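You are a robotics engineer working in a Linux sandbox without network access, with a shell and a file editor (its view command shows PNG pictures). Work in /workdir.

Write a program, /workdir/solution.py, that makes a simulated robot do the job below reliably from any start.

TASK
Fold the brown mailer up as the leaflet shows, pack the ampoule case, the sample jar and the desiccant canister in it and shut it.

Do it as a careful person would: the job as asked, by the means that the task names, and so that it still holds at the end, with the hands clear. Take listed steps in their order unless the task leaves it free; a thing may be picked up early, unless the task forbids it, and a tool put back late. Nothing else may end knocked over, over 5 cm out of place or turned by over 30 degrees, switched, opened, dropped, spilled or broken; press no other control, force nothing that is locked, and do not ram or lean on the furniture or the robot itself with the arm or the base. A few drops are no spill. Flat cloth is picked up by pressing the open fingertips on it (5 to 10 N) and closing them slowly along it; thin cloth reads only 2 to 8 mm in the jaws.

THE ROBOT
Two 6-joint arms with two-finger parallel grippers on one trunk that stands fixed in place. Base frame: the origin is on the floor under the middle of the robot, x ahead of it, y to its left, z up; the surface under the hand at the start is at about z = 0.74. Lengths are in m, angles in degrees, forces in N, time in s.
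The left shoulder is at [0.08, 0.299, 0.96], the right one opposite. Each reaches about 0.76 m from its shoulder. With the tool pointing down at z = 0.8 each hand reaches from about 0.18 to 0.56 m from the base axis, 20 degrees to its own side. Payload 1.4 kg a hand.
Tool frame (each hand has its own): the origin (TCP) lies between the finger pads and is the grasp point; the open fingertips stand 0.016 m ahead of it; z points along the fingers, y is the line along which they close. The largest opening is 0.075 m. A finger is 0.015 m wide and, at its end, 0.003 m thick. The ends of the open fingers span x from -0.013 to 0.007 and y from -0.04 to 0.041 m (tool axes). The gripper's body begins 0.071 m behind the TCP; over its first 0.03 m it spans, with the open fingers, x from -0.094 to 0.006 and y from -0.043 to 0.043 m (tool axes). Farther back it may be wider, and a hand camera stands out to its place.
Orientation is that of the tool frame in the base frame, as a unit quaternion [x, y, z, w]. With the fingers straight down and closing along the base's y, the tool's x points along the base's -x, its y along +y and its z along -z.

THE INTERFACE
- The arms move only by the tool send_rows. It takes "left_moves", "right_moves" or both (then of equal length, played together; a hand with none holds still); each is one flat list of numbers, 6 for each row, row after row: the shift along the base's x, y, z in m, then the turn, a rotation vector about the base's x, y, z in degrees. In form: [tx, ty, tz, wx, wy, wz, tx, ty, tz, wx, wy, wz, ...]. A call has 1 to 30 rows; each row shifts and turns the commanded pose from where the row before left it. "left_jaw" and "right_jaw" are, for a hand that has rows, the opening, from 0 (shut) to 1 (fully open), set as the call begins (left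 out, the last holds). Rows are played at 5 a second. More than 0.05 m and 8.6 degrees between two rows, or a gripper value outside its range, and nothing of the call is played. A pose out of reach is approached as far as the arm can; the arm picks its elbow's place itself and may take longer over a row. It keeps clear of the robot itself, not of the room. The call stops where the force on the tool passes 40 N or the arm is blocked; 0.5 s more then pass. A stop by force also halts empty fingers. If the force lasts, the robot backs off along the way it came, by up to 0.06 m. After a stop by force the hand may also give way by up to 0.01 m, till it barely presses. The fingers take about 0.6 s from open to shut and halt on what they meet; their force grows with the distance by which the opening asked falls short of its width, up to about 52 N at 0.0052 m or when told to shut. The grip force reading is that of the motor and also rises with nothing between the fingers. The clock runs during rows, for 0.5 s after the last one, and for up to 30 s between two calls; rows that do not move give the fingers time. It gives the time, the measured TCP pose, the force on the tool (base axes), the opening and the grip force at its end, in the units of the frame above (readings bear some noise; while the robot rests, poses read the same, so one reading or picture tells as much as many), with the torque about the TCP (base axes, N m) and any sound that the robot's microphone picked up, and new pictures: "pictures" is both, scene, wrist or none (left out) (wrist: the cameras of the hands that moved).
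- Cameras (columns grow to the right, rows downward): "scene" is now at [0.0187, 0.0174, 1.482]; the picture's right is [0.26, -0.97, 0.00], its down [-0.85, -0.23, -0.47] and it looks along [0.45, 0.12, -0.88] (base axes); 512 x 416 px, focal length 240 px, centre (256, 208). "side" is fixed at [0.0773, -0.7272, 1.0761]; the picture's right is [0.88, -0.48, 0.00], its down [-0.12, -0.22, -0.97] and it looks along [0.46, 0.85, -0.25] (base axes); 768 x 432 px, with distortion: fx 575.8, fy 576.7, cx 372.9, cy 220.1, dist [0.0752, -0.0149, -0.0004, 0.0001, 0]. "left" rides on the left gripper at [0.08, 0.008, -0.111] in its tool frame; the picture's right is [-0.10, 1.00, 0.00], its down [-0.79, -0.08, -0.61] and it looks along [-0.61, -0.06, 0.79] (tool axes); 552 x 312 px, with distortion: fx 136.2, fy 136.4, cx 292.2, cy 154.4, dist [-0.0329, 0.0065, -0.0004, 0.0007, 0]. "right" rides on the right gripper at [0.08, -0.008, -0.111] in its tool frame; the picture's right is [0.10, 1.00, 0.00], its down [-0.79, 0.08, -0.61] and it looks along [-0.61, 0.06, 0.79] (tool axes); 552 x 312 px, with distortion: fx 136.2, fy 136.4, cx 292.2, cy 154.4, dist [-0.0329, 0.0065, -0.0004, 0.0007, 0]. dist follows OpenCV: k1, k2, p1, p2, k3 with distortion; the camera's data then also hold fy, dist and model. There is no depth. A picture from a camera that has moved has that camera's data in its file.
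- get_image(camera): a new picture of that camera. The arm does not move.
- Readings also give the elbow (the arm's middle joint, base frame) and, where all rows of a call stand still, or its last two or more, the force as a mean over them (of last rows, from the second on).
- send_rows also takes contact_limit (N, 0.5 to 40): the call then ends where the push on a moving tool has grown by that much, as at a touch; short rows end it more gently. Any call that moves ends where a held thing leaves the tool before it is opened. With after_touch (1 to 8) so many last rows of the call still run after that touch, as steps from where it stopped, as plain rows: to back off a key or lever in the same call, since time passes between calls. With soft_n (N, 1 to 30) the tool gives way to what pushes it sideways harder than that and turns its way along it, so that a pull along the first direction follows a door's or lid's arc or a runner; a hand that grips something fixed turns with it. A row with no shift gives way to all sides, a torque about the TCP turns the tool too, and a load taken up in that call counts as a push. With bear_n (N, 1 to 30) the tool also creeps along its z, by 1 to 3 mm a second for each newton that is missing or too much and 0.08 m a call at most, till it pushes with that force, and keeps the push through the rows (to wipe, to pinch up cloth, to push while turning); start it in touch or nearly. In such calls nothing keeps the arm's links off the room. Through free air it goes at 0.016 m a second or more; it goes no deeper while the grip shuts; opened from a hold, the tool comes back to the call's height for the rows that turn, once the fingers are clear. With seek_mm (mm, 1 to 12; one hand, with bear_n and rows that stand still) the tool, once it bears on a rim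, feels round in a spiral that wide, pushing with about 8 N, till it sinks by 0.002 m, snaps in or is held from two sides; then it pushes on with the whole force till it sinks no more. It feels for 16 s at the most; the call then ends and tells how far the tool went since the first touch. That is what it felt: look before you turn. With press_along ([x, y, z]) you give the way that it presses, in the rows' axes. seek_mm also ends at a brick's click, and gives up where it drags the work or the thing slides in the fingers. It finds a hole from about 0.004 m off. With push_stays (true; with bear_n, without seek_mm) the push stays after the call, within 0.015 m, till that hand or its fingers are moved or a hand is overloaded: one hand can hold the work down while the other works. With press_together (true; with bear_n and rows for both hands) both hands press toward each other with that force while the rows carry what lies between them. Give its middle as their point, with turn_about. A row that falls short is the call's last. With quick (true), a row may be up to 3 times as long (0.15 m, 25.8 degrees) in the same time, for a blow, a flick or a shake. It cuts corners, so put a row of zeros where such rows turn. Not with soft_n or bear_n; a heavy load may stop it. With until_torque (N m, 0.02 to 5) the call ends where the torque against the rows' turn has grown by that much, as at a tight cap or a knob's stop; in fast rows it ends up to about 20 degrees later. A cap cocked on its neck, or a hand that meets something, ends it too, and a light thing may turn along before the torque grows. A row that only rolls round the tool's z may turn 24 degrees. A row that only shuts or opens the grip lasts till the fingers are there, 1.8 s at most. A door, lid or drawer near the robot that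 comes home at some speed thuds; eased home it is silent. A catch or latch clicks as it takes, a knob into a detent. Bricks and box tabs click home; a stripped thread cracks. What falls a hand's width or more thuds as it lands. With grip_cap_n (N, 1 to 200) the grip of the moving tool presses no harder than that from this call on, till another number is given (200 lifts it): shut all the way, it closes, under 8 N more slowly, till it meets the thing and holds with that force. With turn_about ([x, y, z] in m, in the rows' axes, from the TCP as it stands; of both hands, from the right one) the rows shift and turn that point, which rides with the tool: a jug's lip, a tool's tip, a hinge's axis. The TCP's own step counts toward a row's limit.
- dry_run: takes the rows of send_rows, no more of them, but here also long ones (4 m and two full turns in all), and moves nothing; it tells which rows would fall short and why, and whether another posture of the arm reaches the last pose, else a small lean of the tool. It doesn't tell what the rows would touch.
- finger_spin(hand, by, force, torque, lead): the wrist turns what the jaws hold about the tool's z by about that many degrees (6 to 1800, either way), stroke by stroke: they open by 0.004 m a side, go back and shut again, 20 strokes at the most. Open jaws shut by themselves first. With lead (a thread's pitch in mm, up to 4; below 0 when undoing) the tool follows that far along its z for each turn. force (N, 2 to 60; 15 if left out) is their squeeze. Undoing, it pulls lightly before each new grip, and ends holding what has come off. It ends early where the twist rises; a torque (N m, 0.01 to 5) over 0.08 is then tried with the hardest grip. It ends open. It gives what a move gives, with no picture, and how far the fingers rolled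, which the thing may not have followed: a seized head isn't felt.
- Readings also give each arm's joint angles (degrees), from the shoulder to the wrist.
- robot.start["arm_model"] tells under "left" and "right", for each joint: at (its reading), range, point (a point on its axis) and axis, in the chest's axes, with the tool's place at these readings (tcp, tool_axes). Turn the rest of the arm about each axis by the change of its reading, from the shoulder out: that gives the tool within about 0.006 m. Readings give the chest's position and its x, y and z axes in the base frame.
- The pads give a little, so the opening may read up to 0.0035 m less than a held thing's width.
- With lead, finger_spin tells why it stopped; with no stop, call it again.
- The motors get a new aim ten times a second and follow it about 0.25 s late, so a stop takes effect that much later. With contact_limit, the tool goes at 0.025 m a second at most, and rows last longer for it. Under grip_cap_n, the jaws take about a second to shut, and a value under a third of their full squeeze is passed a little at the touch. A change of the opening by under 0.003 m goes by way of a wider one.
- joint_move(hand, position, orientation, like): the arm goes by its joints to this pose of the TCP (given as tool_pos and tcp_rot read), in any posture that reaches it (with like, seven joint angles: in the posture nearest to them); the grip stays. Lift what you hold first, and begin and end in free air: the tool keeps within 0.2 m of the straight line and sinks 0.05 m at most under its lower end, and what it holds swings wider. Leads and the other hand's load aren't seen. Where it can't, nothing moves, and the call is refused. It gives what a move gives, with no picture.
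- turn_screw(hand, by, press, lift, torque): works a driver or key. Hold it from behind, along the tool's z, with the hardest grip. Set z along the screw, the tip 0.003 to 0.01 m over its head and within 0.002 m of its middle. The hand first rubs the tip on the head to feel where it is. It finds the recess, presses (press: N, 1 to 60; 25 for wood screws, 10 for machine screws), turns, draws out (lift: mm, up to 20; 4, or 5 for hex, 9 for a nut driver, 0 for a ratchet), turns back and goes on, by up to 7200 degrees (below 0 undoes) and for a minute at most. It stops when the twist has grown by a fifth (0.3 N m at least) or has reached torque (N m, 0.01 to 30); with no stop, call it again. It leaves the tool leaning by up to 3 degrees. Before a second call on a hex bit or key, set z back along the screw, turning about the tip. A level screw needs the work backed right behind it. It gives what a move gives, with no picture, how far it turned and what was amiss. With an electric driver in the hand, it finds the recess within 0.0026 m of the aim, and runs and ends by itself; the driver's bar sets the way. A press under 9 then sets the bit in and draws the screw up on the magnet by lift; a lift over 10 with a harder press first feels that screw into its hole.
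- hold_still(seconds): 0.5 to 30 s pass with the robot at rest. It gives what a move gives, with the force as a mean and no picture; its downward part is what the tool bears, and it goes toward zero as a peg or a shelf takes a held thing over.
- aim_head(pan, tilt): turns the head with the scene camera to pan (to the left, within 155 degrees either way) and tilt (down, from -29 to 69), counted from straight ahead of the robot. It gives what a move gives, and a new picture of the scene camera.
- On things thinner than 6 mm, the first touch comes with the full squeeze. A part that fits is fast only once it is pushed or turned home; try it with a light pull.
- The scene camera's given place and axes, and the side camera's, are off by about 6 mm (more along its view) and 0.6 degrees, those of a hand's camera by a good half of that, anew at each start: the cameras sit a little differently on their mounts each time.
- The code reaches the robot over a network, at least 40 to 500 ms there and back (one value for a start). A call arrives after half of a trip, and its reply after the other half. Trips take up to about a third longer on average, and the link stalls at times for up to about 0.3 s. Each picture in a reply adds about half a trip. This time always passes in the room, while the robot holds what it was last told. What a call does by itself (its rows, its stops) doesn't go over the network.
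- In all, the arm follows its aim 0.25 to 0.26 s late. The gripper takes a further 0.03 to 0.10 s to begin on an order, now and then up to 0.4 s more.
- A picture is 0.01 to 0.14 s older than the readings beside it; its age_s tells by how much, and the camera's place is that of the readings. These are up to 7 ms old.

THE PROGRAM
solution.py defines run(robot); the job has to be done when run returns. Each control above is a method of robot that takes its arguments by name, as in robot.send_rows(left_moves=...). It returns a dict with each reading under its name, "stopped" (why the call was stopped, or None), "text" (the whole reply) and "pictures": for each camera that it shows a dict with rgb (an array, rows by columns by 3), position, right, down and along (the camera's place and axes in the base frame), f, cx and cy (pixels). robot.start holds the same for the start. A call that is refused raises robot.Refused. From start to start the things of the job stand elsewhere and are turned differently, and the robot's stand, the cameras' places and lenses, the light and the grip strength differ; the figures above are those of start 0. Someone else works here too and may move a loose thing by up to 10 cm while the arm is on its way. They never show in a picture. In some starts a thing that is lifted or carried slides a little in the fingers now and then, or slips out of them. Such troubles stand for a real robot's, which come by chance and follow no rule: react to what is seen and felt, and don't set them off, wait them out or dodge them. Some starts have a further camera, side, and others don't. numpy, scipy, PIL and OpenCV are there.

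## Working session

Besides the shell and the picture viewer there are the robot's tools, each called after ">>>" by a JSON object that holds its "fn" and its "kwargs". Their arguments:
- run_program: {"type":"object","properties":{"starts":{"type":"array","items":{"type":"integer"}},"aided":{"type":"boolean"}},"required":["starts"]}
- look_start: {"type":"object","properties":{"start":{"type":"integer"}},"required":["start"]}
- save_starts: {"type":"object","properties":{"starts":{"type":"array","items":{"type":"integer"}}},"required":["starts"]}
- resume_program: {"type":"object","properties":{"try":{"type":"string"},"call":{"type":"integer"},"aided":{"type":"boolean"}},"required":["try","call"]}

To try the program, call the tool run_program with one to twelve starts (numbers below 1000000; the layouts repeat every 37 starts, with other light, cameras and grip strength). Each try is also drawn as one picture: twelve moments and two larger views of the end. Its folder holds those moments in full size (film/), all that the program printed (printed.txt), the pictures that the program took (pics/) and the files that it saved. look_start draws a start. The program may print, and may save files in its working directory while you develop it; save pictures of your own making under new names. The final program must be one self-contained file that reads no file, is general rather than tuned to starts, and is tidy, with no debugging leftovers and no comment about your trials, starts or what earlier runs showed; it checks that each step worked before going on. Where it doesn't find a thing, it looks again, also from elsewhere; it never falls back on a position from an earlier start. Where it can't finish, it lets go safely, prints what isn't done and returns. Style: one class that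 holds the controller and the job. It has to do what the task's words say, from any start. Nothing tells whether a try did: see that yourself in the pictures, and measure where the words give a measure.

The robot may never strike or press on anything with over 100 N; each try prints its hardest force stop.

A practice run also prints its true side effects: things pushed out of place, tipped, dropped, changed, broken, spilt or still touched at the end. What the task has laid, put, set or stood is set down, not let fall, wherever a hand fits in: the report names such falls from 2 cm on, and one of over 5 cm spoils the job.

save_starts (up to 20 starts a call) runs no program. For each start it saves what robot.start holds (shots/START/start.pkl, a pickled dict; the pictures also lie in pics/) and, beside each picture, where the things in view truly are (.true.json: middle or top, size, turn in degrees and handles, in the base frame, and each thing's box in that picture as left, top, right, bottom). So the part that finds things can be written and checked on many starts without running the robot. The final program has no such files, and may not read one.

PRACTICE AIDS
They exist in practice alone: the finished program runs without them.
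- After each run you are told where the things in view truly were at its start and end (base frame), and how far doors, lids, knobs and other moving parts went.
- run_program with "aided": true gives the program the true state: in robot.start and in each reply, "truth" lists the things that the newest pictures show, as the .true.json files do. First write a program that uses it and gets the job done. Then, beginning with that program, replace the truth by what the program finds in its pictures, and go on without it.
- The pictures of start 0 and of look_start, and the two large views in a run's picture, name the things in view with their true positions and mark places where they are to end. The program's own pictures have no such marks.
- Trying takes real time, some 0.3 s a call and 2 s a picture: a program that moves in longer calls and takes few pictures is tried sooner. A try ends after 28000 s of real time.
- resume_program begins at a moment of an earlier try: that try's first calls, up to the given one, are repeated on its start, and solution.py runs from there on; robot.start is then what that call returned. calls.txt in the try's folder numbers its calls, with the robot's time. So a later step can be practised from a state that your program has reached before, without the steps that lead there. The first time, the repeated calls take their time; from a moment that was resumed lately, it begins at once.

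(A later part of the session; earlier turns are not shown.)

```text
truly, at the end (base frame, m): brown mailer middle [0.449, 0.052, 0.741], turned -89.0 degrees; ampoule case middle [0.447, 0.012, 0.752], turned -178.0 degrees; brown mailer inside top [0.453, 0.052, 0.743], turned -89.0 degrees; sample jar middle [0.468, 0.091, 0.755], turned 34.0 degrees; desiccant canister middle [0.432, 0.064, 0.751], turned 53.0 degrees; brown mailer left wall top middle [0.447, 0.143, 0.8], turned to 84.7 degrees (shut 90.0, open 0.0); brown mailer left front ear middle [0.416, 0.142, 0.769], turned to 89.7 degrees (shut 90.0, open 0.0); brown mailer left outer wall middle [0.446, 0.146, 0.771], turned to 89.5 degrees (shut 90.0, open 0.0); brown mailer left inner wall middle [0.447, 0.139, 0.772], turned to 94.5 degrees (shut 90.0, open 0.0); brown mailer left lid wing middle [0.453, 0.131, 0.776], turned to 98.9 degrees (shut 90.0, open 0.0); brown mailer left back ear middle [0.479, 0.143, 0.771], turned to 89.7 degrees (shut 90.0, open 0.0); hose plug middle [0.445, -0.445, 0.747], turned -180.0 degrees; hose plug middle [0.49, -0.405, 0.747], turned -180.0 degrees; brown mailer lid middle [0.455, 0.052, 0.797], turned to 96.7 degrees (shut 90.0, open 0.0); hose plug middle [0.4, -0.49, 0.747], turned -180.0 degrees; brown mailer front wall middle [0.395, 0.051, 0.77], turned to 90.1 degrees (shut 90.0, open 0.0)
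truly, parts that move: brown mailer left front ear turns from 90 (shut) to 0 (open) degrees: -0 at the start, -77.5 to 163 on the way, 89.7 at the end; brown mailer front wall turns from 90 (shut) to 0 (open) degrees: 0 at the start, 0 to 160.7 on the way, 90.1 at the end; brown mailer left outer wall turns from 90 (shut) to 0 (open) degrees: -0 at the start, -0 to 90.5 on the way, 89.5 at the end; brown mailer left wall top turns from 90 (shut) to 0 (open) degrees: 0 at the start, 0 to 98.9 on the way, 84.7 at the end; brown mailer left inner wall turns from 90 (shut) to 0 (open) degrees: 0 at the start, 0 to 109.9 on the way, 94.5 at the end; brown mailer right front ear turns from 90 (shut) to 0 (open) degrees: -0 at the start, -77.5 to 149.8 on the way, 89.5 at the end; brown mailer left back ear turns from 90 (shut) to 0 (open) degrees: 0 at the start, -78.3 to 163.1 on the way, 89.7 at the end; brown mailer right inner wall turns from 90 (shut) to 0 (open) degrees: 0 at the start, 0 to 109.3 on the way, 96.7 at the end
Setback with the back wall: stopped in row 1 (right hand): the arm was blocked (hand on something outside); the commanded pose is now the measured one
The mailer is folded, packed and shut.

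start 45: the program ran to its end; ended at 899 s after 372 calls; force stops 1, the hardest at 40 N; side effects: none; picture: runs/077_start45/film.png
truly, at the start (base frame, m): brown mailer middle [0.404, 0.01, 0.741], turned -84.0 degrees; ampoule case middle [0.386, -0.299, 0.749], turned 162.0 degrees; brown mailer inside top [0.408, 0.01, 0.743], turned -84.0 degrees; sample jar middle [0.398, 0.397, 0.752], turned 176.0 degrees; desiccant canister middle [0.517, 0.222, 0.748], turned 168.0 degrees; brown mailer left inner wall middle [0.385, 0.195, 0.741], turned to 0.0 degrees (shut 90.0, open 0.0); brown mailer left wall top middle [0.388, 0.164, 0.741], turned to 0.0 degrees (shut 90.0, open 0.0); brown mailer left outer wall middle [0.391, 0.132, 0.741], turned to -0.0 degrees (shut 90.0, open 0.0); brown mailer left front ear middle [0.311, 0.115, 0.741], turned to -0.0 degrees (shut 90.0, open 0.0); brown mailer left back ear middle [0.473, 0.131, 0.741], turned to 0.0 degrees (shut 90.0, open 0.0); brown mailer front wall middle [0.321, 0.001, 0.741], turned to 0.0 degrees (shut 90.0, open 0.0); brown mailer right front ear middle [0.334, -0.112, 0.741], turned to -0.0 degrees (shut 90.0, open 0.0); brown mailer back wall middle [0.486, 0.018, 0.741], turned to -0.0 degrees (shut 90.0, open 0.0); brown mailer left lid wing middle [0.558, 0.129, 0.741], turned to 0.0 degrees (shut 90.0, open 0.0); brown mailer right outer wall middle [0.416, -0.112, 0.741], turned to -0.0 degrees (shut 90.0, open 0.0); brown mailer right wall top middle [0.419, -0.144, 0.741], turned to 0.0 degrees (shut 90.0, open 0.0)
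truly, at the end (base frame, m): brown mailer middle [0.443, 0.058, 0.741], turned -92.0 degrees; ampoule case middle [0.438, 0.019, 0.752], turned 178.0 degrees; brown mailer inside top [0.447, 0.058, 0.743], turned -92.0 degrees; sample jar middle [0.465, 0.095, 0.755], turned -173.0 degrees; desiccant canister middle [0.424, 0.069, 0.751], turned 176.0 degrees; brown mailer left wall top middle [0.446, 0.149, 0.799], turned to 91.7 degrees (shut 90.0, open 0.0); brown mailer left front ear middle [0.416, 0.149, 0.769], turned to 89.7 degrees (shut 90.0, open 0.0); brown mailer left outer wall middle [0.446, 0.152, 0.771], turned to 89.5 degrees (shut 90.0, open 0.0); brown mailer left inner wall middle [0.446, 0.145, 0.771], turned to 87.6 degrees (shut 90.0, open 0.0); brown mailer left lid wing middle [0.451, 0.137, 0.776], turned to 97.8 degrees (shut 90.0, open 0.0); brown mailer left back ear middle [0.478, 0.147, 0.771], turned to 89.7 degrees (shut 90.0, open 0.0); hose plug middle [0.44, -0.455, 0.747], turned -180.0 degrees; brown mailer lid middle [0.448, 0.058, 0.797], turned to 96.4 degrees (shut 90.0, open 0.0); brown mailer front wall middle [0.389, 0.06, 0.77], turned to 90.0 degrees (shut 90.0, open 0.0); brown mailer tuck flap middle [0.394, 0.06, 0.769], turned to 82.5 degrees (shut 90.0, open 0.0); hose plug middle [0.395, -0.495, 0.747], turned -180.0 degrees
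truly, parts that move: brown mailer left inner wall turns from 90 (shut) to 0 (open) degrees: 0 at the start, 0 to 111 on the way, 87.6 at the end; brown mailer left wall top turns from 90 (shut) to 0 (open) degrees: 0 at the start, -0.2 to 99.4 on the way, 91.7 at the end; brown mailer left outer wall turns from 90 (shut) to 0 (open) degrees: -0 at the start, -0 to 90.5 on the way, 89.5 at the end; brown mailer left front ear turns from 90 (shut) to 0 (open) degrees: -0 at the start, -75.7 to 162.8 on the way, 89.7 at the end; brown mailer left back ear turns from 90 (shut) to 0 (open) degrees: 0 at the start, -75.4 to 160 on the way, 89.7 at the end; brown mailer front wall turns from 90 (shut) to 0 (open) degrees: 0 at the start, 0 to 160.2 on the way, 90 at the end; brown mailer right front ear turns from 90 (shut) to 0 (open) degrees: -0 at the start, -75.7 to 148.8 on the way, 89.5 at the end; brown mailer back wall turns from 90 (shut) to 0 (open) degrees: -0 at the start, -1.7 to 160.1 on the way, 86.1 at the end
The mailer is folded, packed and shut.

start 46: the program ran to its end; ended at 987 s after 409 calls; force stops 0; side effects: none; picture: runs/077_start46/film.png
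truly, at the start (base frame, m): brown mailer middle [0.425, 0.14, 0.741], turned -135.0 degrees; ampoule case middle [0.341, -0.12, 0.749], turned 178.0 degrees; brown mailer inside top [0.428, 0.137, 0.743], turned -135.0 degrees; sample jar middle [0.393, 0.336, 0.752], turned 172.0 degrees; desiccant canister middle [0.577, 0.363, 0.748], turned 31.0 degrees; brown mailer right inner wall middle [0.293, 0.008, 0.741], turned to 0.0 degrees (shut 90.0, open 0.0); brown mailer right wall top middle [0.316, 0.03, 0.741], turned to 0.0 degrees (shut 90.0, open 0.0); brown mailer right outer wall middle [0.338, 0.053, 0.741], turned to -0.0 degrees (shut 90.0, open 0.0); brown mailer right front ear middle [0.287, 0.117, 0.741], turned to -0.0 degrees (shut 90.0, open 0.0); brown mailer right back ear middle [0.402, 0.002, 0.741], turned to 0.0 degrees (shut 90.0, open 0.0); brown mailer front wall middle [0.367, 0.198, 0.741], turned to 0.0 degrees (shut 90.0, open 0.0); brown mailer left front ear middle [0.448, 0.278, 0.741], turned to -0.0 degrees (shut 90.0, open 0.0); brown mailer right lid wing middle [0.469, -0.05, 0.741], turned to 0.0 degrees (shut 90.0, open 0.0); brown mailer back wall middle [0.484, 0.081, 0.741], turned to -0.0 degrees (shut 90.0, open 0.0); brown mailer left outer wall middle [0.512, 0.226, 0.741], turned to -0.0 degrees (shut 90.0, open 0.0); brown mailer lid middle [0.541, 0.023, 0.741], turned to -0.0 degrees (shut 90.0, open 0.0)
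truly, at the end (base frame, m): brown mailer middle [0.43, 0.052, 0.741], turned -89.0 degrees; ampoule case middle [0.436, 0.012, 0.752], turned -179.0 degrees; brown mailer inside top [0.434, 0.052, 0.743], turned -89.0 degrees; sample jar middle [0.452, 0.09, 0.755], turned 167.0 degrees; desiccant canister middle [0.407, 0.062, 0.751], turned 24.0 degrees; brown mailer left wall top middle [0.428, 0.142, 0.799], turned to 92.9 degrees (shut 90.0, open 0.0); brown mailer left front ear middle [0.398, 0.141, 0.769], turned to 89.5 degrees (shut 90.0, open 0.0); brown mailer left outer wall middle [0.428, 0.145, 0.771], turned to 89.5 degrees (shut 90.0, open 0.0); brown mailer left inner wall middle [0.428, 0.138, 0.771], turned to 86.4 degrees (shut 90.0, open 0.0); brown mailer left lid wing middle [0.435, 0.131, 0.776], turned to 98.2 degrees (shut 90.0, open 0.0); brown mailer left back ear middle [0.461, 0.142, 0.771], turned to 89.6 degrees (shut 90.0, open 0.0); hose plug middle [0.44, -0.405, 0.747], turned -180.0 degrees; hose plug middle [0.395, -0.445, 0.747], turned -180.0 degrees; brown mailer lid middle [0.437, 0.052, 0.797], turned to 97.3 degrees (shut 90.0, open 0.0); hose plug middle [0.35, -0.49, 0.747], turned -180.0 degrees; brown mailer front wall middle [0.376, 0.051, 0.77], turned to 89.7 degrees (shut 90.0, open 0.0)
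truly, parts that move: brown mailer right inner wall turns from 90 (shut) to 0 (open) degrees: 0 at the start, 0 to 110.8 on the way, 92.4 at the end; brown mailer right wall top turns from 90 (shut) to 0 (open) degrees: 0 at the start, -0.1 to 99.3 on the way, 86.9 at the end; brown mailer right outer wall turns from 90 (shut) to 0 (open) degrees: -0 at the start, -0 to 90.5 on the way, 89.5 at the end; brown mailer right front ear turns from 90 (shut) to 0 (open) degrees: -0 at the start, -76.4 to 150.7 on the way, 89.5 at the end; brown mailer right back ear turns from 90 (shut) to 0 (open) degrees: 0 at the start, -75.9 to 164.2 on the way, 89.5 at the end; brown mailer front wall turns from 90 (shut) to 0 (open) degrees: 0 at the start, 0 to 160.4 on the way, 89.7 at the end; brown mailer left front ear turns from 90 (shut) to 0 (open) degrees: -0 at the start, -76.4 to 162 on the way, 89.5 at the end; brown mailer right lid wing turns from 90 (shut) to 0 (open) degrees: 0 at the start, 0 to 172 on the way, 98.3 at the end
Setback with the front wall: stopped in row 7 (right hand): the arm was blocked; the commanded pose is now the measured one
The mailer is folded, packed and shut.

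start 47: the program ran to its end; ended at 914 s after 386 calls; force stops 0; side effects: none; picture: runs/077_start47/film.png
truly, at the start (base frame, m): brown mailer middle [0.445, 0.088, 0.741], turned -96.0 degrees; ampoule case middle [0.469, -0.238, 0.749], turned 113.0 degrees; brown mailer inside top [0.449, 0.088, 0.743], turned -96.0 degrees; sample jar middle [0.377, 0.288, 0.752], turned -97.0 degrees; desiccant canister middle [0.557, 0.297, 0.748], turned 154.0 degrees; brown mailer left front ear middle [0.376, 0.21, 0.741], turned to -0.0 degrees (shut 90.0, open 0.0); brown mailer right front ear middle [0.352, -0.016, 0.741], turned to -0.0 degrees (shut 90.0, open 0.0); brown mailer left wall top middle [0.461, 0.242, 0.741], turned to 0.0 degrees (shut 90.0, open 0.0); brown mailer left inner wall middle [0.464, 0.274, 0.741], turned to 0.0 degrees (shut 90.0, open 0.0); brown mailer left outer wall middle [0.458, 0.21, 0.741], turned to -0.0 degrees (shut 90.0, open 0.0); brown mailer front wall middle [0.363, 0.097, 0.741], turned to 0.0 degrees (shut 90.0, open 0.0); brown mailer right wall top middle [0.429, -0.066, 0.741], turned to 0.0 degrees (shut 90.0, open 0.0); brown mailer right outer wall middle [0.432, -0.033, 0.741], turned to -0.0 degrees (shut 90.0, open 0.0); brown mailer right inner wall middle [0.425, -0.097, 0.741], turned to 0.0 degrees (shut 90.0, open 0.0); brown mailer left back ear middle [0.538, 0.193, 0.741], turned to 0.0 degrees (shut 90.0, open 0.0); brown mailer right back ear middle [0.514, -0.033, 0.741], turned to 0.0 degrees (shut 90.0, open 0.0)
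truly, at the end (base frame, m): brown mailer middle [0.44, 0.057, 0.741], turned -88.0 degrees; ampoule case middle [0.437, 0.017, 0.752], turned -178.0 degrees; brown mailer inside top [0.444, 0.058, 0.743], turned -88.0 degrees; sample jar middle [0.454, 0.096, 0.755], turned -74.0 degrees; desiccant canister middle [0.421, 0.067, 0.751], turned 156.0 degrees; brown mailer left wall top middle [0.437, 0.148, 0.8], turned to 81.1 degrees (shut 90.0, open 0.0); brown mailer left front ear middle [0.407, 0.147, 0.769], turned to 89.5 degrees (shut 90.0, open 0.0); brown mailer left outer wall middle [0.437, 0.151, 0.771], turned to 89.6 degrees (shut 90.0, open 0.0); brown mailer left inner wall middle [0.437, 0.144, 0.772], turned to 98.1 degrees (shut 90.0, open 0.0); brown mailer left lid wing middle [0.445, 0.137, 0.776], turned to 98.3 degrees (shut 90.0, open 0.0); brown mailer left back ear middle [0.47, 0.149, 0.771], turned to 89.6 degrees (shut 90.0, open 0.0); brown mailer lid middle [0.447, 0.058, 0.797], turned to 97.9 degrees (shut 90.0, open 0.0); brown mailer front wall middle [0.386, 0.056, 0.77], turned to 89.6 degrees (shut 90.0, open 0.0); brown mailer tuck flap middle [0.392, 0.056, 0.769], turned to 80.9 degrees (shut 90.0, open 0.0); hose plug middle [0.49, -0.455, 0.747], turned -180.0 degrees; brown mailer right wall top middle [0.443, -0.033, 0.8], turned to 81.0 degrees (shut 90.0, open 0.0)
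truly, parts that move: brown mailer left front ear turns from 90 (shut) to 0 (open) degrees: -0 at the start, -75.5 to 161.7 on the way, 89.5 at the end; brown mailer right front ear turns from 90 (shut) to 0 (open) degrees: -0 at the start, -75.5 to 149 on the way, 89.5 at the end; brown mailer left wall top turns from 90 (shut) to 0 (open) degrees: 0 at the start, 0 to 99.4 on the way, 81.1 at the end; brown mailer left inner wall turns from 90 (shut) to 0 (open) degrees: 0 at the start, 0 to 110.8 on the way, 98.1 at the end; brown mailer left outer wall turns from 90 (shut) to 0 (open) degrees: -0 at the start, -0 to 90.5 on the way, 89.6 at the end; brown mailer front wall turns from 90 (shut) to 0 (open) degrees: 0 at the start, 0 to 160.1 on the way, 89.6 at the end; brown mailer right wall top turns from 90 (shut) to 0 (open) degrees: 0 at the start, 0 to 99.3 on the way, 81 at the end; brown mailer right outer wall turns from 90 (shut) to 0 (open) degrees: -0 at the start, -0 to 90.5 on the way, 89.6 at the end
Setback with packing the sample jar: the sample jar has moved
The mailer is folded, packed and shut.

start 48: the program ran to its end; ended at 849 s after 378 calls; force stops 1, the hardest at 40 N; side effects: none; picture: runs/077_start48/film.png
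truly, at the start (base frame, m): brown mailer middle [0.493, 0.22, 0.741], turned 87.0 degrees; ampoule case middle [0.337, -0.191, 0.749], turned -145.0 degrees; brown mailer inside top [0.489, 0.22, 0.743], turned 87.0 degrees; sample jar middle [0.397, 0.416, 0.752], turned -22.0 degrees; desiccant canister middle [0.269, 0.424, 0.748], turned 21.0 degrees; brown mailer left lid wing middle [0.322, 0.126, 0.741], turned to 0.0 degrees (shut 90.0, open 0.0); brown mailer tuck flap middle [0.251, 0.233, 0.741], turned to -0.0 degrees (shut 90.0, open 0.0); brown mailer right lid wing middle [0.334, 0.332, 0.741], turned to 0.0 degrees (shut 90.0, open 0.0); brown mailer lid middle [0.328, 0.229, 0.741], turned to -0.0 degrees (shut 90.0, open 0.0); brown mailer left back ear middle [0.405, 0.111, 0.741], turned to 0.0 degrees (shut 90.0, open 0.0); brown mailer right back ear middle [0.418, 0.338, 0.741], turned to 0.0 degrees (shut 90.0, open 0.0); brown mailer back wall middle [0.41, 0.224, 0.741], turned to -0.0 degrees (shut 90.0, open 0.0); brown mailer left inner wall middle [0.482, 0.033, 0.741], turned to 0.0 degrees (shut 90.0, open 0.0); brown mailer left wall top middle [0.484, 0.065, 0.741], turned to 0.0 degrees (shut 90.0, open 0.0); brown mailer left outer wall middle [0.486, 0.097, 0.741], turned to -0.0 degrees (shut 90.0, open 0.0); brown mailer right outer wall middle [0.5, 0.342, 0.741], turned to -0.0 degrees (shut 90.0, open 0.0)
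truly, at the end (base frame, m): brown mailer middle [0.429, 0.061, 0.741], turned -94.0 degrees; ampoule case middle [0.428, 0.02, 0.752], turned 176.0 degrees; brown mailer inside top [0.433, 0.061, 0.743], turned -94.0 degrees; sample jar middle [0.354, 0.417, 0.752], turned -49.0 degrees; desiccant canister middle [0.269, 0.424, 0.748], turned 21.0 degrees; brown mailer left wall top middle [0.435, 0.151, 0.8], turned to 85.0 degrees (shut 90.0, open 0.0); brown mailer left lid wing middle [0.531, 0.157, 0.835], turned to 0.0 degrees (shut 90.0, open 0.0); brown mailer left front ear middle [0.405, 0.153, 0.769], turned to 89.5 degrees (shut 90.0, open 0.0); brown mailer left outer wall middle [0.435, 0.154, 0.771], turned to 89.6 degrees (shut 90.0, open 0.0); brown mailer left inner wall middle [0.435, 0.147, 0.772], turned to 94.9 degrees (shut 90.0, open 0.0); brown mailer left back ear middle [0.466, 0.149, 0.77], turned to 89.5 degrees (shut 90.0, open 0.0); hose plug middle [0.39, -0.455, 0.747], turned -180.0 degrees; hose plug middle [0.345, -0.495, 0.747], turned -180.0 degrees; brown mailer front wall middle [0.375, 0.065, 0.77], turned to 90.2 degrees (shut 90.0, open 0.0); brown mailer right wall top middle [0.422, -0.029, 0.8], turned to 80.5 degrees (shut 90.0, open 0.0); brown mailer right lid wing middle [0.516, -0.049, 0.835], turned to 0.1 degrees (shut 90.0, open 0.0)
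truly, parts that move: brown mailer left lid wing turns from 90 (shut) to 0 (open) degrees: 0 at the start, -0.1 to 0.1 on the way, 0 at the end; brown mailer tuck flap turns from 90 (shut) to 0 (open) degrees: -0 at the start, -1.5 to 5.9 on the way, -0.8 at the end; brown mailer right lid wing turns from 90 (shut) to 0 (open) degrees: 0 at the start, 0 to 0.2 on the way, 0.1 at the end; brown mailer lid turns from 90 (shut) to 0 (open) degrees: -0 at the start, -85.1 to 84.6 on the way, -47.1 at the end; brown mailer left back ear turns from 90 (shut) to 0 (open) degrees: 0 at the start, -73.8 to 159.3 on the way, 89.5 at the end; brown mailer right back ear turns from 90 (shut) to 0 (open) degrees: 0 at the start, -73.8 to 168.6 on the way, 89.5 at the end; brown mailer back wall turns from 90 (shut) to 0 (open) degrees: -0 at the start, -1.3 to 159.6 on the way, 88.8 at the end; brown mailer left inner wall turns from 90 (shut) to 0 (open) degrees: 0 at the start, 0 to 110.4 on the way, 94.9 at the end
Setback with packing the desiccant canister: stopped in row 16 (left hand): the arm was blocked; the commanded pose is now the measured one
Setback with packing the desiccant canister: stopped in row 20 (left hand): the arm was blocked (hand on something outside); the commanded pose is now the measured one
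Setback with packing the desiccant canister: stopped in row 19 (left hand): the arm was blocked; the commanded pose is now the measured one
Setback with packing the desiccant canister: stopped in row 20 (left hand): the arm was blocked; the commanded pose is now the measured one
Setback with packing the desiccant canister: stopped in row 20 (left hand): the arm was blocked; the commanded pose is now the measured one
Gave up: could not manage packing the desiccant canister. Not done: packing the things, folding the wings, shutting the lid.

start 50: the program ran to its end; ended at 913 s after 365 calls; force stops 1, the hardest at 40 N; side effects: none; picture: runs/077_start50/film.png
truly, at the start (base frame, m): brown mailer middle [0.383, -0.077, 0.741], turned 37.0 degrees; ampoule case middle [0.382, -0.33, 0.749], turned 64.0 degrees; brown mailer inside top [0.381, -0.074, 0.743], turned 37.0 degrees; sample jar middle [0.456, 0.255, 0.752], turned 12.0 degrees; desiccant canister middle [0.369, 0.293, 0.748], turned 107.0 degrees; brown mailer left front ear middle [0.341, -0.21, 0.741], turned to -0.0 degrees (shut 90.0, open 0.0); brown mailer left outer wall middle [0.285, -0.151, 0.741], turned to -0.0 degrees (shut 90.0, open 0.0); brown mailer right lid wing middle [0.366, 0.117, 0.741], turned to 0.0 degrees (shut 90.0, open 0.0); brown mailer front wall middle [0.433, -0.143, 0.741], turned to 0.0 degrees (shut 90.0, open 0.0); brown mailer left wall top middle [0.259, -0.17, 0.741], turned to 0.0 degrees (shut 90.0, open 0.0); brown mailer left inner wall middle [0.234, -0.189, 0.741], turned to 0.0 degrees (shut 90.0, open 0.0); brown mailer tuck flap middle [0.237, 0.116, 0.741], turned to -0.0 degrees (shut 90.0, open 0.0); brown mailer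 lid middle [0.284, 0.054, 0.741], turned to -0.0 degrees (shut 90.0, open 0.0); brown mailer left back ear middle [0.243, -0.08, 0.741], turned to 0.0 degrees (shut 90.0, open 0.0); brown mailer right back ear middle [0.424, 0.057, 0.741], turned to 0.0 degrees (shut 90.0, open 0.0); brown mailer back wall middle [0.333, -0.011, 0.741], turned to -0.0 degrees (shut 90.0, open 0.0)
truly, at the end (base frame, m): brown mailer middle [0.438, 0.055, 0.741], turned -91.0 degrees; ampoule case middle [0.382, -0.33, 0.749], turned 64.0 degrees; brown mailer inside top [0.442, 0.055, 0.743], turned -91.0 degrees; sample jar middle [0.421, 0.357, 0.752], turned 27.0 degrees; desiccant canister middle [0.339, 0.339, 0.748], turned 117.0 degrees; brown mailer left inner wall middle [0.441, 0.233, 0.781], turned to 0.1 degrees (shut 90.0, open 0.0); brown mailer left wall top middle [0.44, 0.204, 0.767], turned to 0.2 degrees (shut 90.0, open 0.0); brown mailer left lid wing middle [0.533, 0.157, 0.835], turned to 0.0 degrees (shut 90.0, open 0.0); brown mailer left front ear middle [0.409, 0.145, 0.769], turned to 89.7 degrees (shut 90.0, open 0.0); brown mailer left outer wall middle [0.44, 0.175, 0.754], turned to 24.7 degrees (shut 90.0, open 0.0); brown mailer left back ear middle [0.47, 0.145, 0.769], turned to 87.4 degrees (shut 90.0, open 0.0); hose plug middle [0.39, -0.455, 0.747], turned -180.0 degrees; hose plug middle [0.345, -0.495, 0.747], turned -180.0 degrees; brown mailer front wall middle [0.384, 0.056, 0.77], turned to 90.1 degrees (shut 90.0, open 0.0); brown mailer right wall top middle [0.437, -0.035, 0.801], turned to 69.7 degrees (shut 90.0, open 0.0); brown mailer lid middle [0.531, 0.053, 0.835], turned to -47.1 degrees (shut 90.0, open 0.0)
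truly, parts that move: brown mailer left front ear turns from 90 (shut) to 0 (open) degrees: -0 at the start, -74.6 to 156.9 on the way, 89.7 at the end; brown mailer left outer wall turns from 90 (shut) to 0 (open) degrees: -0 at the start, -0 to 54.4 on the way, 24.7 at the end; brown mailer right lid wing turns from 90 (shut) to 0 (open) degrees: 0 at the start, 0 to 0.2 on the way, 0 at the end; brown mailer front wall turns from 90 (shut) to 0 (open) degrees: 0 at the start, 0 to 159.8 on the way, 90.1 at the end; brown mailer left wall top turns from 90 (shut) to 0 (open) degrees: 0 at the start, -0.2 to 0.2 on the way, 0.2 at the end; brown mailer left inner wall turns from 90 (shut) to 0 (open) degrees: 0 at the start, -0.1 to 0.2 on the way, 0.1 at the end; brown mailer tuck flap turns from 90 (shut) to 0 (open) degrees: -0 at the start, -1.2 to 6.1 on the way, -0.9 at the end; brown mailer lid turns from 90 (shut) to 0 (open) degrees: -0 at the start, -84.1 to 81.1 on the way, -47.1 at the end
Setback with the front wall: the fingers slip off the end of the lid
Setback with the right side: stopped in row 1 (left hand): the force on the tool passed its limit at 40 N (the readings are from after the stop); the commanded pose is now the measured one
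Gave up: could not manage locking the right side. Not done: folding in the ears and locking the sides, packing the things, folding the wings, shutting the lid.

start 51: the program ran to its end; ended at 735 s after 326 calls; force stops 0; side effects: none; picture: runs/077_start51/film.png
truly, at the start (base frame, m): brown mailer middle [0.461, 0.094, 0.741], turned 12.0 degrees; ampoule case middle [0.46, -0.208, 0.749], turned -70.0 degrees; brown mailer inside top [0.46, 0.097, 0.743], turned 12.0 degrees; sample jar middle [0.554, 0.407, 0.752], turned -67.0 degrees; desiccant canister middle [0.283, 0.317, 0.748], turned 1.0 degrees; brown mailer left lid wing middle [0.326, 0.233, 0.741], turned to 0.0 degrees (shut 90.0, open 0.0); brown mailer left back ear middle [0.333, 0.149, 0.741], turned to 0.0 degrees (shut 90.0, open 0.0); brown mailer lid middle [0.427, 0.254, 0.741], turned to -0.0 degrees (shut 90.0, open 0.0); brown mailer tuck flap middle [0.41, 0.33, 0.741], turned to -0.0 degrees (shut 90.0, open 0.0); brown mailer back wall middle [0.444, 0.175, 0.741], turned to -0.0 degrees (shut 90.0, open 0.0); brown mailer left front ear middle [0.367, -0.01, 0.741], turned to -0.0 degrees (shut 90.0, open 0.0); brown mailer left inner wall middle [0.279, 0.054, 0.741], turned to 0.0 degrees (shut 90.0, open 0.0); brown mailer left wall top middle [0.31, 0.061, 0.741], turned to 0.0 degrees (shut 90.0, open 0.0); brown mailer left outer wall middle [0.341, 0.068, 0.741], turned to -0.0 degrees (shut 90.0, open 0.0); brown mailer right lid wing middle [0.527, 0.277, 0.741], turned to 0.0 degrees (shut 90.0, open 0.0); brown mailer right back ear middle [0.555, 0.197, 0.741], turned to 0.0 degrees (shut 90.0, open 0.0)
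truly, at the end (base frame, m): brown mailer middle [0.436, 0.065, 0.741], turned -88.0 degrees; ampoule case middle [0.436, 0.027, 0.752], turned 3.0 degrees; brown mailer inside top [0.44, 0.065, 0.743], turned -88.0 degrees; sample jar middle [0.554, 0.407, 0.752], turned -67.0 degrees; desiccant canister middle [0.283, 0.317, 0.748], turned 1.0 degrees; brown mailer left wall top middle [0.432, 0.155, 0.8], turned to 80.8 degrees (shut 90.0, open 0.0); brown mailer left lid wing middle [0.528, 0.172, 0.832], turned to 0.1 degrees (shut 90.0, open 0.0); brown mailer left front ear middle [0.402, 0.154, 0.769], turned to 89.5 degrees (shut 90.0, open 0.0); brown mailer left outer wall middle [0.432, 0.159, 0.771], turned to 89.6 degrees (shut 90.0, open 0.0); brown mailer left inner wall middle [0.432, 0.152, 0.772], turned to 98.4 degrees (shut 90.0, open 0.0); brown mailer left back ear middle [0.463, 0.156, 0.77], turned to 89.5 degrees (shut 90.0, open 0.0); hose plug middle [0.44, -0.455, 0.747], turned -180.0 degrees; brown mailer front wall middle [0.381, 0.063, 0.77], turned to 89.5 degrees (shut 90.0, open 0.0); hose plug middle [0.395, -0.495, 0.747], turned -180.0 degrees; brown mailer lid middle [0.532, 0.069, 0.832], turned to -50.6 degrees (shut 90.0, open 0.0); brown mailer right wall top middle [0.439, -0.025, 0.8], turned to 81.5 degrees (shut 90.0, open 0.0)
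truly, parts that move: brown mailer left lid wing turns from 90 (shut) to 0 (open) degrees: 0 at the start, 0 to 0.1 on the way, 0.1 at the end; brown mailer left back ear turns from 90 (shut) to 0 (open) degrees: 0 at the start, -70.8 to 161.5 on the way, 89.5 at the end; brown mailer lid turns from 90 (shut) to 0 (open) degrees: -0 at the start, -90.2 to 84.6 on the way, -50.6 at the end; brown mailer tuck flap turns from 90 (shut) to 0 (open) degrees: -0 at the start, -1.3 to 6.1 on the way, -0.9 at the end; brown mailer back wall turns from 90 (shut) to 0 (open) degrees: -0 at the start, -1.5 to 158.7 on the way, 89 at the end; brown mailer left front ear turns from 90 (shut) to 0 (open) degrees: -0 at the start, -72.5 to 159.9 on the way, 89.5 at the end; brown mailer left inner wall turns from 90 (shut) to 0 (open) degrees: 0 at the start, -0.1 to 111.1 on the way, 98.4 at the end; brown mailer left wall top turns from 90 (shut) to 0 (open) degrees: 0 at the start, -0.1 to 99.5 on the way, 80.8 at the end
Setback with packing the desiccant canister: the desiccant canister is not where it was
Setback with packing the desiccant canister: the desiccant canister is not where it was
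Setback with packing the desiccant canister: the desiccant canister is not where it was
Setback with packing the desiccant canister: the desiccant canister is not where it was
Setback with packing the desiccant canister: the desiccant canister is not where it was
Gave up: could not manage packing the desiccant canister. Not done: packing the things, folding the wings, shutting the lid.
```

```bash
cd /workdir
cat lg.sh; W=200 sh lg.sh 077 38 0 200 | sed 's/ jar=[^ ]*//; s/ can=[^ ]*//; s/ cas=[^ ]*//' | tail -90
```

```text
# lg.sh RUN START FROM TO
awk -v a=${3:-0} -v b=${4:-9999} '{n=$1+0; if(n>0)c=n; if(c>=a&&c<=b)print}' runs/$1_start$2/out.txt | grep -v " fit \|let_go grip" | sed 's/stopped in row/row/; s/the force on the tool passed its limit at//; s/(the readings are from after the stop)//; s/; the commanded pose is now.*//' | cut -c1-${W:-200}
14 set_down R 269,372,5 e1,2,0 F0,0,0 g30
15 set_down grip 45.6
16 set_down R 262,377,74 e1,1,1 F0,0,0 g46 
17 find case s0.32 l0.50 r0.96 323,-353,-12 err -1,2,0
-- setting the sample jar aside call 17 t=48 cpu=17
19 find jar l0.84 359,332,-46 err -5,5
20 take L -56,-231,43 e1,1,-1 F0,0,0 g65 
20 find jar l0.68 NOT
21 take L -55,-233,5 e1,0,-1 F0,0,0 g65 
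22 take grip 35.7
23 set_down/fly L -43,-260,29 e2,0,-1 F0,0,1 g36
24 set_down L -41,-260,4 e3,-1,-2 F0,0,-2 g36
25 set_down L -44,-260,4 e0,-1,-1 F0,0,0 g36
26 set_down grip 52.6
27 set_down L -54,-257,74 e0,0,1 F0,0,-1 g53 
28 find jar s0.89 l0.90 r0.03 337,353,-7 err -4,0
29 SEE 402,98,-155 err -4,-1,0 s:276/280/288 l:210/214/281 r:190/197/283 1.5s 
== stage 2 call 29 t=72
-- laying out the blank call 29 t=72 cpu=20
31 drag L -70,-81,4 e0,-1,1 F0,0,-5 R 50,237,4 e0,-1,1 F0,0,-5 
32 drag L -68,-57,4 e2,1,1 F-2,2,-6 R 172,176,3 e-1,-4,0 F2,-1,-5 M=377,98,-175/0
33 drag L -73,-79,49 e-2,1,1 F0,0,-1 R 48,238,48 e0,0,0 F0,0,0 
34 SEE 374,97,185 err -3,-1,0 s:257/258/289 l:173/176/279 r:147/148/279 1.3s 
-- laying out the blank call 34 t=88 cpu=23
36 drag L 0,-82,3 e0,-2,0 F0,0,-5 R 1,244,3 e1,-1,0 F0,0,-5 
37 drag L -15,-82,3 e-9,1,0 F-2,1,-5 R 16,242,4 e-8,1,1 F4,-1,-5 M=371,99,-177/0
38 drag L -14,-81,3 e-8,2,0 F-1,0,-5 R 22,241,4 e-2,0,1 F4,0,-5 M=370,99,-177/0
39 drag L -13,-80,3 e-7,2,0 F0,0,-5 R 26,240,4 e1,-1,1 F4,0,-5 M=369,99,-178/0
40 drag L -13,-80,3 e-7,3,0 F1,-1,-5 R 26,241,4 e1,0,1 F4,0,-5 
41 drag L 7,-82,49 e0,0,1 F0,0,-1 R -1,246,48 e-1,3,0 F0,-1,0 
42 SEE 366,99,183 err -3,0,1 s:246/247/289 l:174/178/279 r:143/143/282 1.5s 
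== stage 3 call 42 t=104
-- the front wall call 42 t=104 cpu=25
44 under_lid/press L 31,-73,4 e1,-1,0 F0,1,-21 
45 lift_end R 30,270,1 e0,0,1 F0,-9,-2 
46 lift_end R 29,193,109 e-1,-21,-10 F0,-1,0 back=-1 lid=2
47 lift_end R 31,284,30 e1,1,0 F0,0,1 
48 lift_end R 31,271,0 e1,1,0 F0,-9,-2 
49 lift_end R 30,223,112 e0,8,-7 F0,-8,-4 back=2 lid=43 tuck=6
50 lift_end R 31,286,24 e1,3,-1 F0,-1,1 back=0 lid=17 tuck=1
51 under_lid R 32,249,6 e2,-1,-2 F-1,1,1 
52 crease_front R 29,22,256 e-1,2,-4 F0,-1,1 back=24 front=40 Lout=2 lid=39 Rrim=-9 tuck=2 M=368,112,-178/40
53 crease_front R 32,281,56 e2,0,0 F0,0,0 back=7 front=10 lid=17 Rinn=-2 Rout=2 Rrim=-2 tuck=1 M=369,100,-178/10
54 crease_front/release L 28,-72,38 e-2,0,4 F0,2,-5 back=5 front=12 Lout=1 lid=16 Rout=1 M=369,98,-178/3
55 look_at/stand_by L -8,-173,131 e0,-3,1 F0,1,0 R 13,290,130 e0,0,0 F0,0,-1 M=369,99,-178/0
55 SEE 366,99,182 err -3,0,0 front=7(12) Lfe=2(0) Rfe=3(0) lid=19(16) back=3(5) s:242/244/286 l:148/154/283 r:126/127/265 2.6s 
-- the front wall call 55 t=138 cpu=29
57 under_lid/press L 30,-74,4 e0,-2,0 F0,1,-21 back=6 front=9 M=369,99,-178/9
58 under_lid R 33,249,6 e3,-1,-2 F0,1,0 
59 crease_front R 30,21,256 e0,1,-3 F1,0,1 back=26 front=39 Lout=3 lid=39 Rrim=-8 tuck=2 M=368,111,-178/39
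60 crease_front R 30,281,56 e0,0,0 F0,0,0 back=8 front=11 Lout=2 lid=18 Rout=2 Rrim=-2 tuck=1 M=369,99,-178/11
61 crease_front/release L 29,-71,37 e-1,1,3 F0,0,-2 back=6 front=13 Lout=1 lid=16 Rout=1 M=369,98,-178/2
62 look_at/stand_by L -7,-172,130 e0,-2,0 F0,1,0 R 12,289,130 e0,-1,0 F0,0,0 M=369,98,-178/0
62 SEE 367,98,182 err -2,0,0 front=8(13) Lfe=2(0) Rfe=4(0) lid=18(16) back=4(6) s:246/248/287 l:158/167/282 r:123/124/265 3.1s 
-- the front wall call 62 t=160 cpu=33
64 under_lid/press L 30,-73,4 e0,-1,0 F0,1,-21 front=10 Rout=2 M=369,99,-178/10
65 under_lid R 34,250,6 e4,0,-2 F-1,0,0 Lout=2
66 crease_front R 30,21,257 e0,2,-3 F0,-1,1 back=27 front=38 Lout=3 lid=38 Rout=1 Rrim=-8 tuck=2 M=368,110,-178/39
67 crease_front R 30,282,58 e0,0,2 F0,-1,-1 back=9 front=11 Lout=2 lid=18 Rout=2 Rrim=-2 tuck=1 M=369,99,-178/11
68 crease_front/release L 29,-71,37 e-1,1,3 F0,0,-3 back=7 front=13 Lout=1 lid=16 Rout=1 M=369,97,-178/5
69 look_at/stand_by L -8,-172,132 e0,-3,2 F0,1,-1 R 12,290,131 e0,0,1 F0,0,-1 M=369,97,-178/0
69 SEE 367,98,182 err -2,1,0 front=8(13) Lfe=3(0) Rfe=4(0) lid=18(16) back=5(7) s:247/248/287 l:157/167/282 r:124/125/264 2.7s 
-- the front wall call 69 t=183 cpu=36
71 under_lid/press L 30,-74,4 e0,-2,0 F0,1,-21 front=11 Lout=2 Rout=2 M=369,99,-178/11
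72 under_lid R 32,249,7 e2,-1,-1 F0,1,1 
73 crease_front R 30,21,257 e0,2,-2 F0,-2,0 back=27 front=38 Lout=3 lid=37 Rout=1 Rrim=-8 tuck=2 M=368,109,-178/39
74 crease_front R 30,282,57 e0,0,0 F-1,0,0 back=10 front=12 Lout=2 lid=18 Rout=2 Rrim=-2 tuck=1 M=369,98,-178/12
75 crease_front/release L 29,-72,37 e-1,0,2 F0,1,-2 back=8 front=13 Lout=1 lid=16 Rout=1 M=369,96,-178/7
76 look_at/stand_by L -8,-172,132 e-1,-2,2 F0,1,-1 R 13,289,131 e0,0,1 F0,0,-1 M=369,97,-178/0
76 SEE 367,97,182 err -2,0,0 front=8(13) Lfe=2(0) Rfe=4(0) lid=18(16) back=6(8) s:246/249/287 l:153/163/282 r:120/122/261 2.7s 
-- the front wall call 76 t=205 cpu=39
78 under_lid/press L 30,-74,4 e0,-2,0 F0,1,-20 front=11 Lout=2 Rout=2 M=369,98,-178/11
79 under_lid R 33,249,7 e3,-1,-1 F1,1,1 
80 crease_front R 31,20,257 e1,1,-3 F0,-1,1 back=28 front=38 Lout=3 lid=37 Rout=1 Rrim=-8 tuck=2 M=368,109,-178/38
81 crease_front R 31,281,59 e1,0,2 F0,0,0 back=10 front=12 Lout=2 lid=18 Rout=2 Rrim=-2 tuck=1 M=369,98,-178/12
82 crease_front/release L 29,-70,38 e-1,2,4 F0,1,-3 back=8 front=13 Lout=1 lid=16 Rout=1 M=369,95,-178/8
83 look_at/stand_by L -8,-172,132 e-1,-2,2 F0,1,-1 R 13,289,132 e0,-1,2 F0,0,-1 M=369,96,-178/0
83 SEE 367,96,182 err -2,0,0 front=9(13) Lfe=3(0) Rfe=3(0) lid=18(16) back=6(8) s:241/244/287 l:146/156/283 r:122/123/261 4.4s 
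-- the front wall call 83 t=227 cpu=44
85 under_lid/press L 30,-74,4 e0,-2,0 F0,1,-21 back=9 front=11 Lout=2 Rout=2 M=369,97,-178/11
86 under_lid R 33,249,8 e3,-1,0 F-1,0,0 
87 crease_front R 30,20,258 e0,1,-2 F0,0,1 back=29 front=38 Lout=3 lid=37 Rout=1 Rrim=-7 tuck=2 M=368,108,-178/38
88 crease_front R 31,281,58 e1,-1,1 F0,1,0 back=11 front=12 Lout=2 lid=18 Rout=2 Rrim=-2 tuck=1 M=369,97,-178/12
89 crease_front/release L 29,-71,38 e-1,1,4 F0,1,-2 back=9 front=13 Lout=1 lid=16 Rout=1 M=369,95,-178/4
90 look_at/stand_by L -7,-173,131 e1,-3,1 F0,1,-1 R 12,290,131 e-1,0,1 F0,0,0 M=369,95,-178/0
90 SEE 367,96,182 err -2,1,0 front=8(13) Lfe=2(0) Rfe=3(0) lid=18(16) back=7(9) s:244/246/287 l:147/156/282 r:120/121/261 3.2s 
!! Gave up: could not manage the front wall. Not done: raising the front and back walls, turning the mailer, folding in the ears and locking the sides, packing the things, folding the wings, shutting 
91 let_go L -6,-176,132 e1,-3,1 F0,1,0 
94 let_go R 13,288,132 e0,-1,1 F0,0,0 
END call 97 t=265 cpu=48 
```

```bash
cd /workdir; for s in 39 41 43 44 45 46 47 48 50 51; do echo "## $s"; grep -E "crease_front R|^[0-9]+ SEE.*front=.*Lfe" runs/077_start$s/out.txt | head -4 | sed 's/ jar=[^ ]*//; s/ can=[^ ]*//; s/ cas=[^ ]*//; s/ [LR]\(out\|rim\|inn\)=[^ ]*//g' | cut -c1-130; done
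```

```text
## 39
49 crease_front R 30,23,260 e0,3,1 F0,-3,-1 back=14 front=51 lid=32 tuck=2 M=405,137,176/51
50 crease_front R 31,284,56 e1,2,-1 F-1,-2,0 back=0 front=13 lid=14 tuck=1 M=404,118,176/13
52 SEE 401,118,176 err -2,1,0 front=12(16) Lfe=3(0) Rfe=1(0) lid=11(11) back=-1(-1) s:277/281/286 l:175/181/278 r:162/165/277 3.0s
77 SEE 401,117,176 err -2,1,0 front=95(96) Lfe=-37(-43) Rfe=-44(-43) lid=11(11) back=-0(0) s:278/289/294 l:203/205/320 r:163/170/2
## 41
70 crease_front R 30,19,258 e0,0,-1 F1,1,0 back=14 front=51 lid=33 tuck=2 M=413,181,175/51
71 crease_front R 31,285,56 e1,3,-1 F0,-2,-1 back=0 front=14 lid=14 tuck=1 M=411,162,175/14
73 SEE 406,160,175 err -4,-1,0 front=19(17) Lfe=-0(0) Rfe=-1(0) lid=12(12) back=-0 s:279/282/285 l:186/189/284 r:166/167/271 3.4s 
98 SEE 406,157,175 err -3,-1,0 front=95(96) Lfe=-45(-44) Rfe=-43(-44) lid=12(12) back=-0 s:292/298/301 l:227/228/321 r:152/166/284
## 43
69 crease_front R 28,23,255 e-2,4,-4 F0,-3,1 back=35 front=34 lid=35 tuck=2 M=374,128,176/34
70 crease_front R 29,281,56 e-1,0,-1 F0,0,0 back=12 front=9 lid=15 tuck=1 M=374,119,176/9
72 SEE 369,119,176 err -4,0,0 front=8(10) Lfe=0(0) Rfe=1(0) lid=18(14) back=7(10) s:251/253/286 l:186/196/283 r:146/153/255 3.5s 
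76 crease_front R 29,21,255 e-1,2,-5 F0,-2,1 back=36 front=34 lid=34 tuck=2 M=374,128,176/34
## 44
42 crease_front R 31,20,262 e1,1,3 F0,-2,0 back=14 front=51 lid=32 tuck=2 M=432,175,-178/51
43 crease_front R 31,283,56 e1,2,-1 F-1,-2,0 back=0 front=14 lid=14 tuck=1 M=433,156,-178/14
45 SEE 425,159,-178 err -8,4,0 front=17(17) Lfe=1(0) Rfe=-0(0) lid=12(11) back=-1 s:280/284/287 l:183/185/284 r:164/165/270 2.4s 
61 SEE 426,159,-178 err -7,5,0 front=95(96) Lfe=-43(-44) Rfe=-44(-44) lid=11(11) back=-0 s:291/295/297 l:220/224/322 r:168/173/290
## 45
63 crease_front R 29,19,260 e-1,-1,0 F1,0,0 back=14 front=48 lid=38 tuck=2 M=383,119,-179/49
64 crease_front R 29,281,57 e-1,0,1 F0,0,0 back=0 front=13 lid=17 tuck=1 M=383,102,-179/13
66 SEE 381,101,-179 err -2,0,1 front=16(15) Lfe=2(0) Rfe=-1(0) lid=14(14) back=-0(-1) s:254/257/285 l:172/177/281 r:138/140/275 2.
82 SEE 381,98,-180 err -2,-1,0 front=95(96) Lfe=-42(-43) Rfe=-44(-43) lid=14(14) back=-0(0) s:257/261/290 l:214/215/320 r:142/146/
## 46
61 crease_front R 30,18,260 e0,-1,1 F0,0,1 back=13 front=51 lid=35 tuck=2 M=385,178,-178/51
62 crease_front R 32,280,56 e2,-1,-1 F1,2,1 back=0 front=14 lid=16 tuck=1 M=385,159,-179/14
64 SEE 380,160,182 err -5,3,1 front=17(16) Lfe=1(0) Rfe=1(0) lid=14(13) back=-1 s:257/259/287 l:147/148/284 r:125/128/271 2.8s 
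89 SEE 380,160,182 err -5,3,1 front=95(96) Lfe=-43(-43) Rfe=-44(-43) lid=14(13) back=-0 s:272/273/299 l:175/179/322 r:107/114/289 
## 47
68 crease_front R 29,21,259 e-1,2,0 F0,-1,0 back=13 front=52 lid=32 tuck=2 M=412,120,-178/52
69 crease_front R 31,282,56 e1,1,-1 F0,0,0 back=0 front=14 lid=14 tuck=1 M=412,101,-179/14
71 SEE 406,102,-178 err -6,3,1 front=17(17) Lfe=1(0) Rfe=-0(0) lid=11(12) back=-0(-2) s:276/279/288 l:197/201/278 r:155/157/274 2.
87 SEE 405,100,-179 err -7,1,0 front=95(96) Lfe=-40(-43) Rfe=-43(-43) lid=12(12) back=-0(0) s:292/293/301 l:226/227/317 r:143/146/
## 48
52 crease_front R 30,21,259 e0,2,-1 F0,0,0 back=14 front=48 lid=38 tuck=2 M=394,134,168/48
53 crease_front R 32,282,55 e2,1,-2 F0,0,0 back=0 front=12 lid=17 tuck=1 M=390,117,168/12
55 SEE 393,116,168 err 3,0,0 front=16(15) Lfe=0(0) Rfe=2(0) lid=15(14) back=-1(-1) s:262/271/285 l:181/186/280 r:163/165/275 2.5s 
71 SEE 393,115,168 err 3,-1,0 front=95(96) Lfe=-44(-44) Rfe=-45(-44) lid=15(14) back=-1(0) s:275/284/298 l:153/155/320 r:172/176/2
## 50
86 SEE 394,101,169 err -2,-1,0 front=-1(0) Lfe=0(0) Rfe=-1(0) lid=-1(-0) back=0(-0) s:273/282/286 l:197/206/281 r:191/192/281 4.1s
96 crease_front R 30,20,260 e0,1,0 F0,-1,0 back=14 front=51 lid=32 tuck=2 M=400,122,169/51
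97 crease_front R 31,283,59 e1,2,2 F-2,-4,-2 back=0 front=14 lid=14 tuck=1 M=396,103,169/14
99 SEE 392,101,169 err -3,-1,0 front=16(17) Lfe=1(0) Rfe=-1(0) lid=11(11) back=-1(-1) s:270/280/285 l:194/206/280 r:186/190/275 3.
## 51
65 crease_front R 28,20,254 e-2,1,-5 F1,0,1 back=15 front=47 lid=40 tuck=2 M=375,122,178/47
66 crease_front R 30,282,56 e0,1,-1 F0,0,0 back=0 front=12 lid=18 tuck=1 M=374,106,178/12
68 SEE 370,101,178 err -4,-3,0 front=16(15) Lfe=1(0) Rfe=-1(0) lid=16(16) back=-0(-0) s:248/250/287 l:184/188/279 r:125/128/272 2.
84 SEE 369,96,178 err -4,-4,0 front=94(95) Lfe=-37(-41) Rfe=-42(-41) lid=16(15) back=-1(0) s:253/256/292 l:200/207/319 r:118/120/2
```

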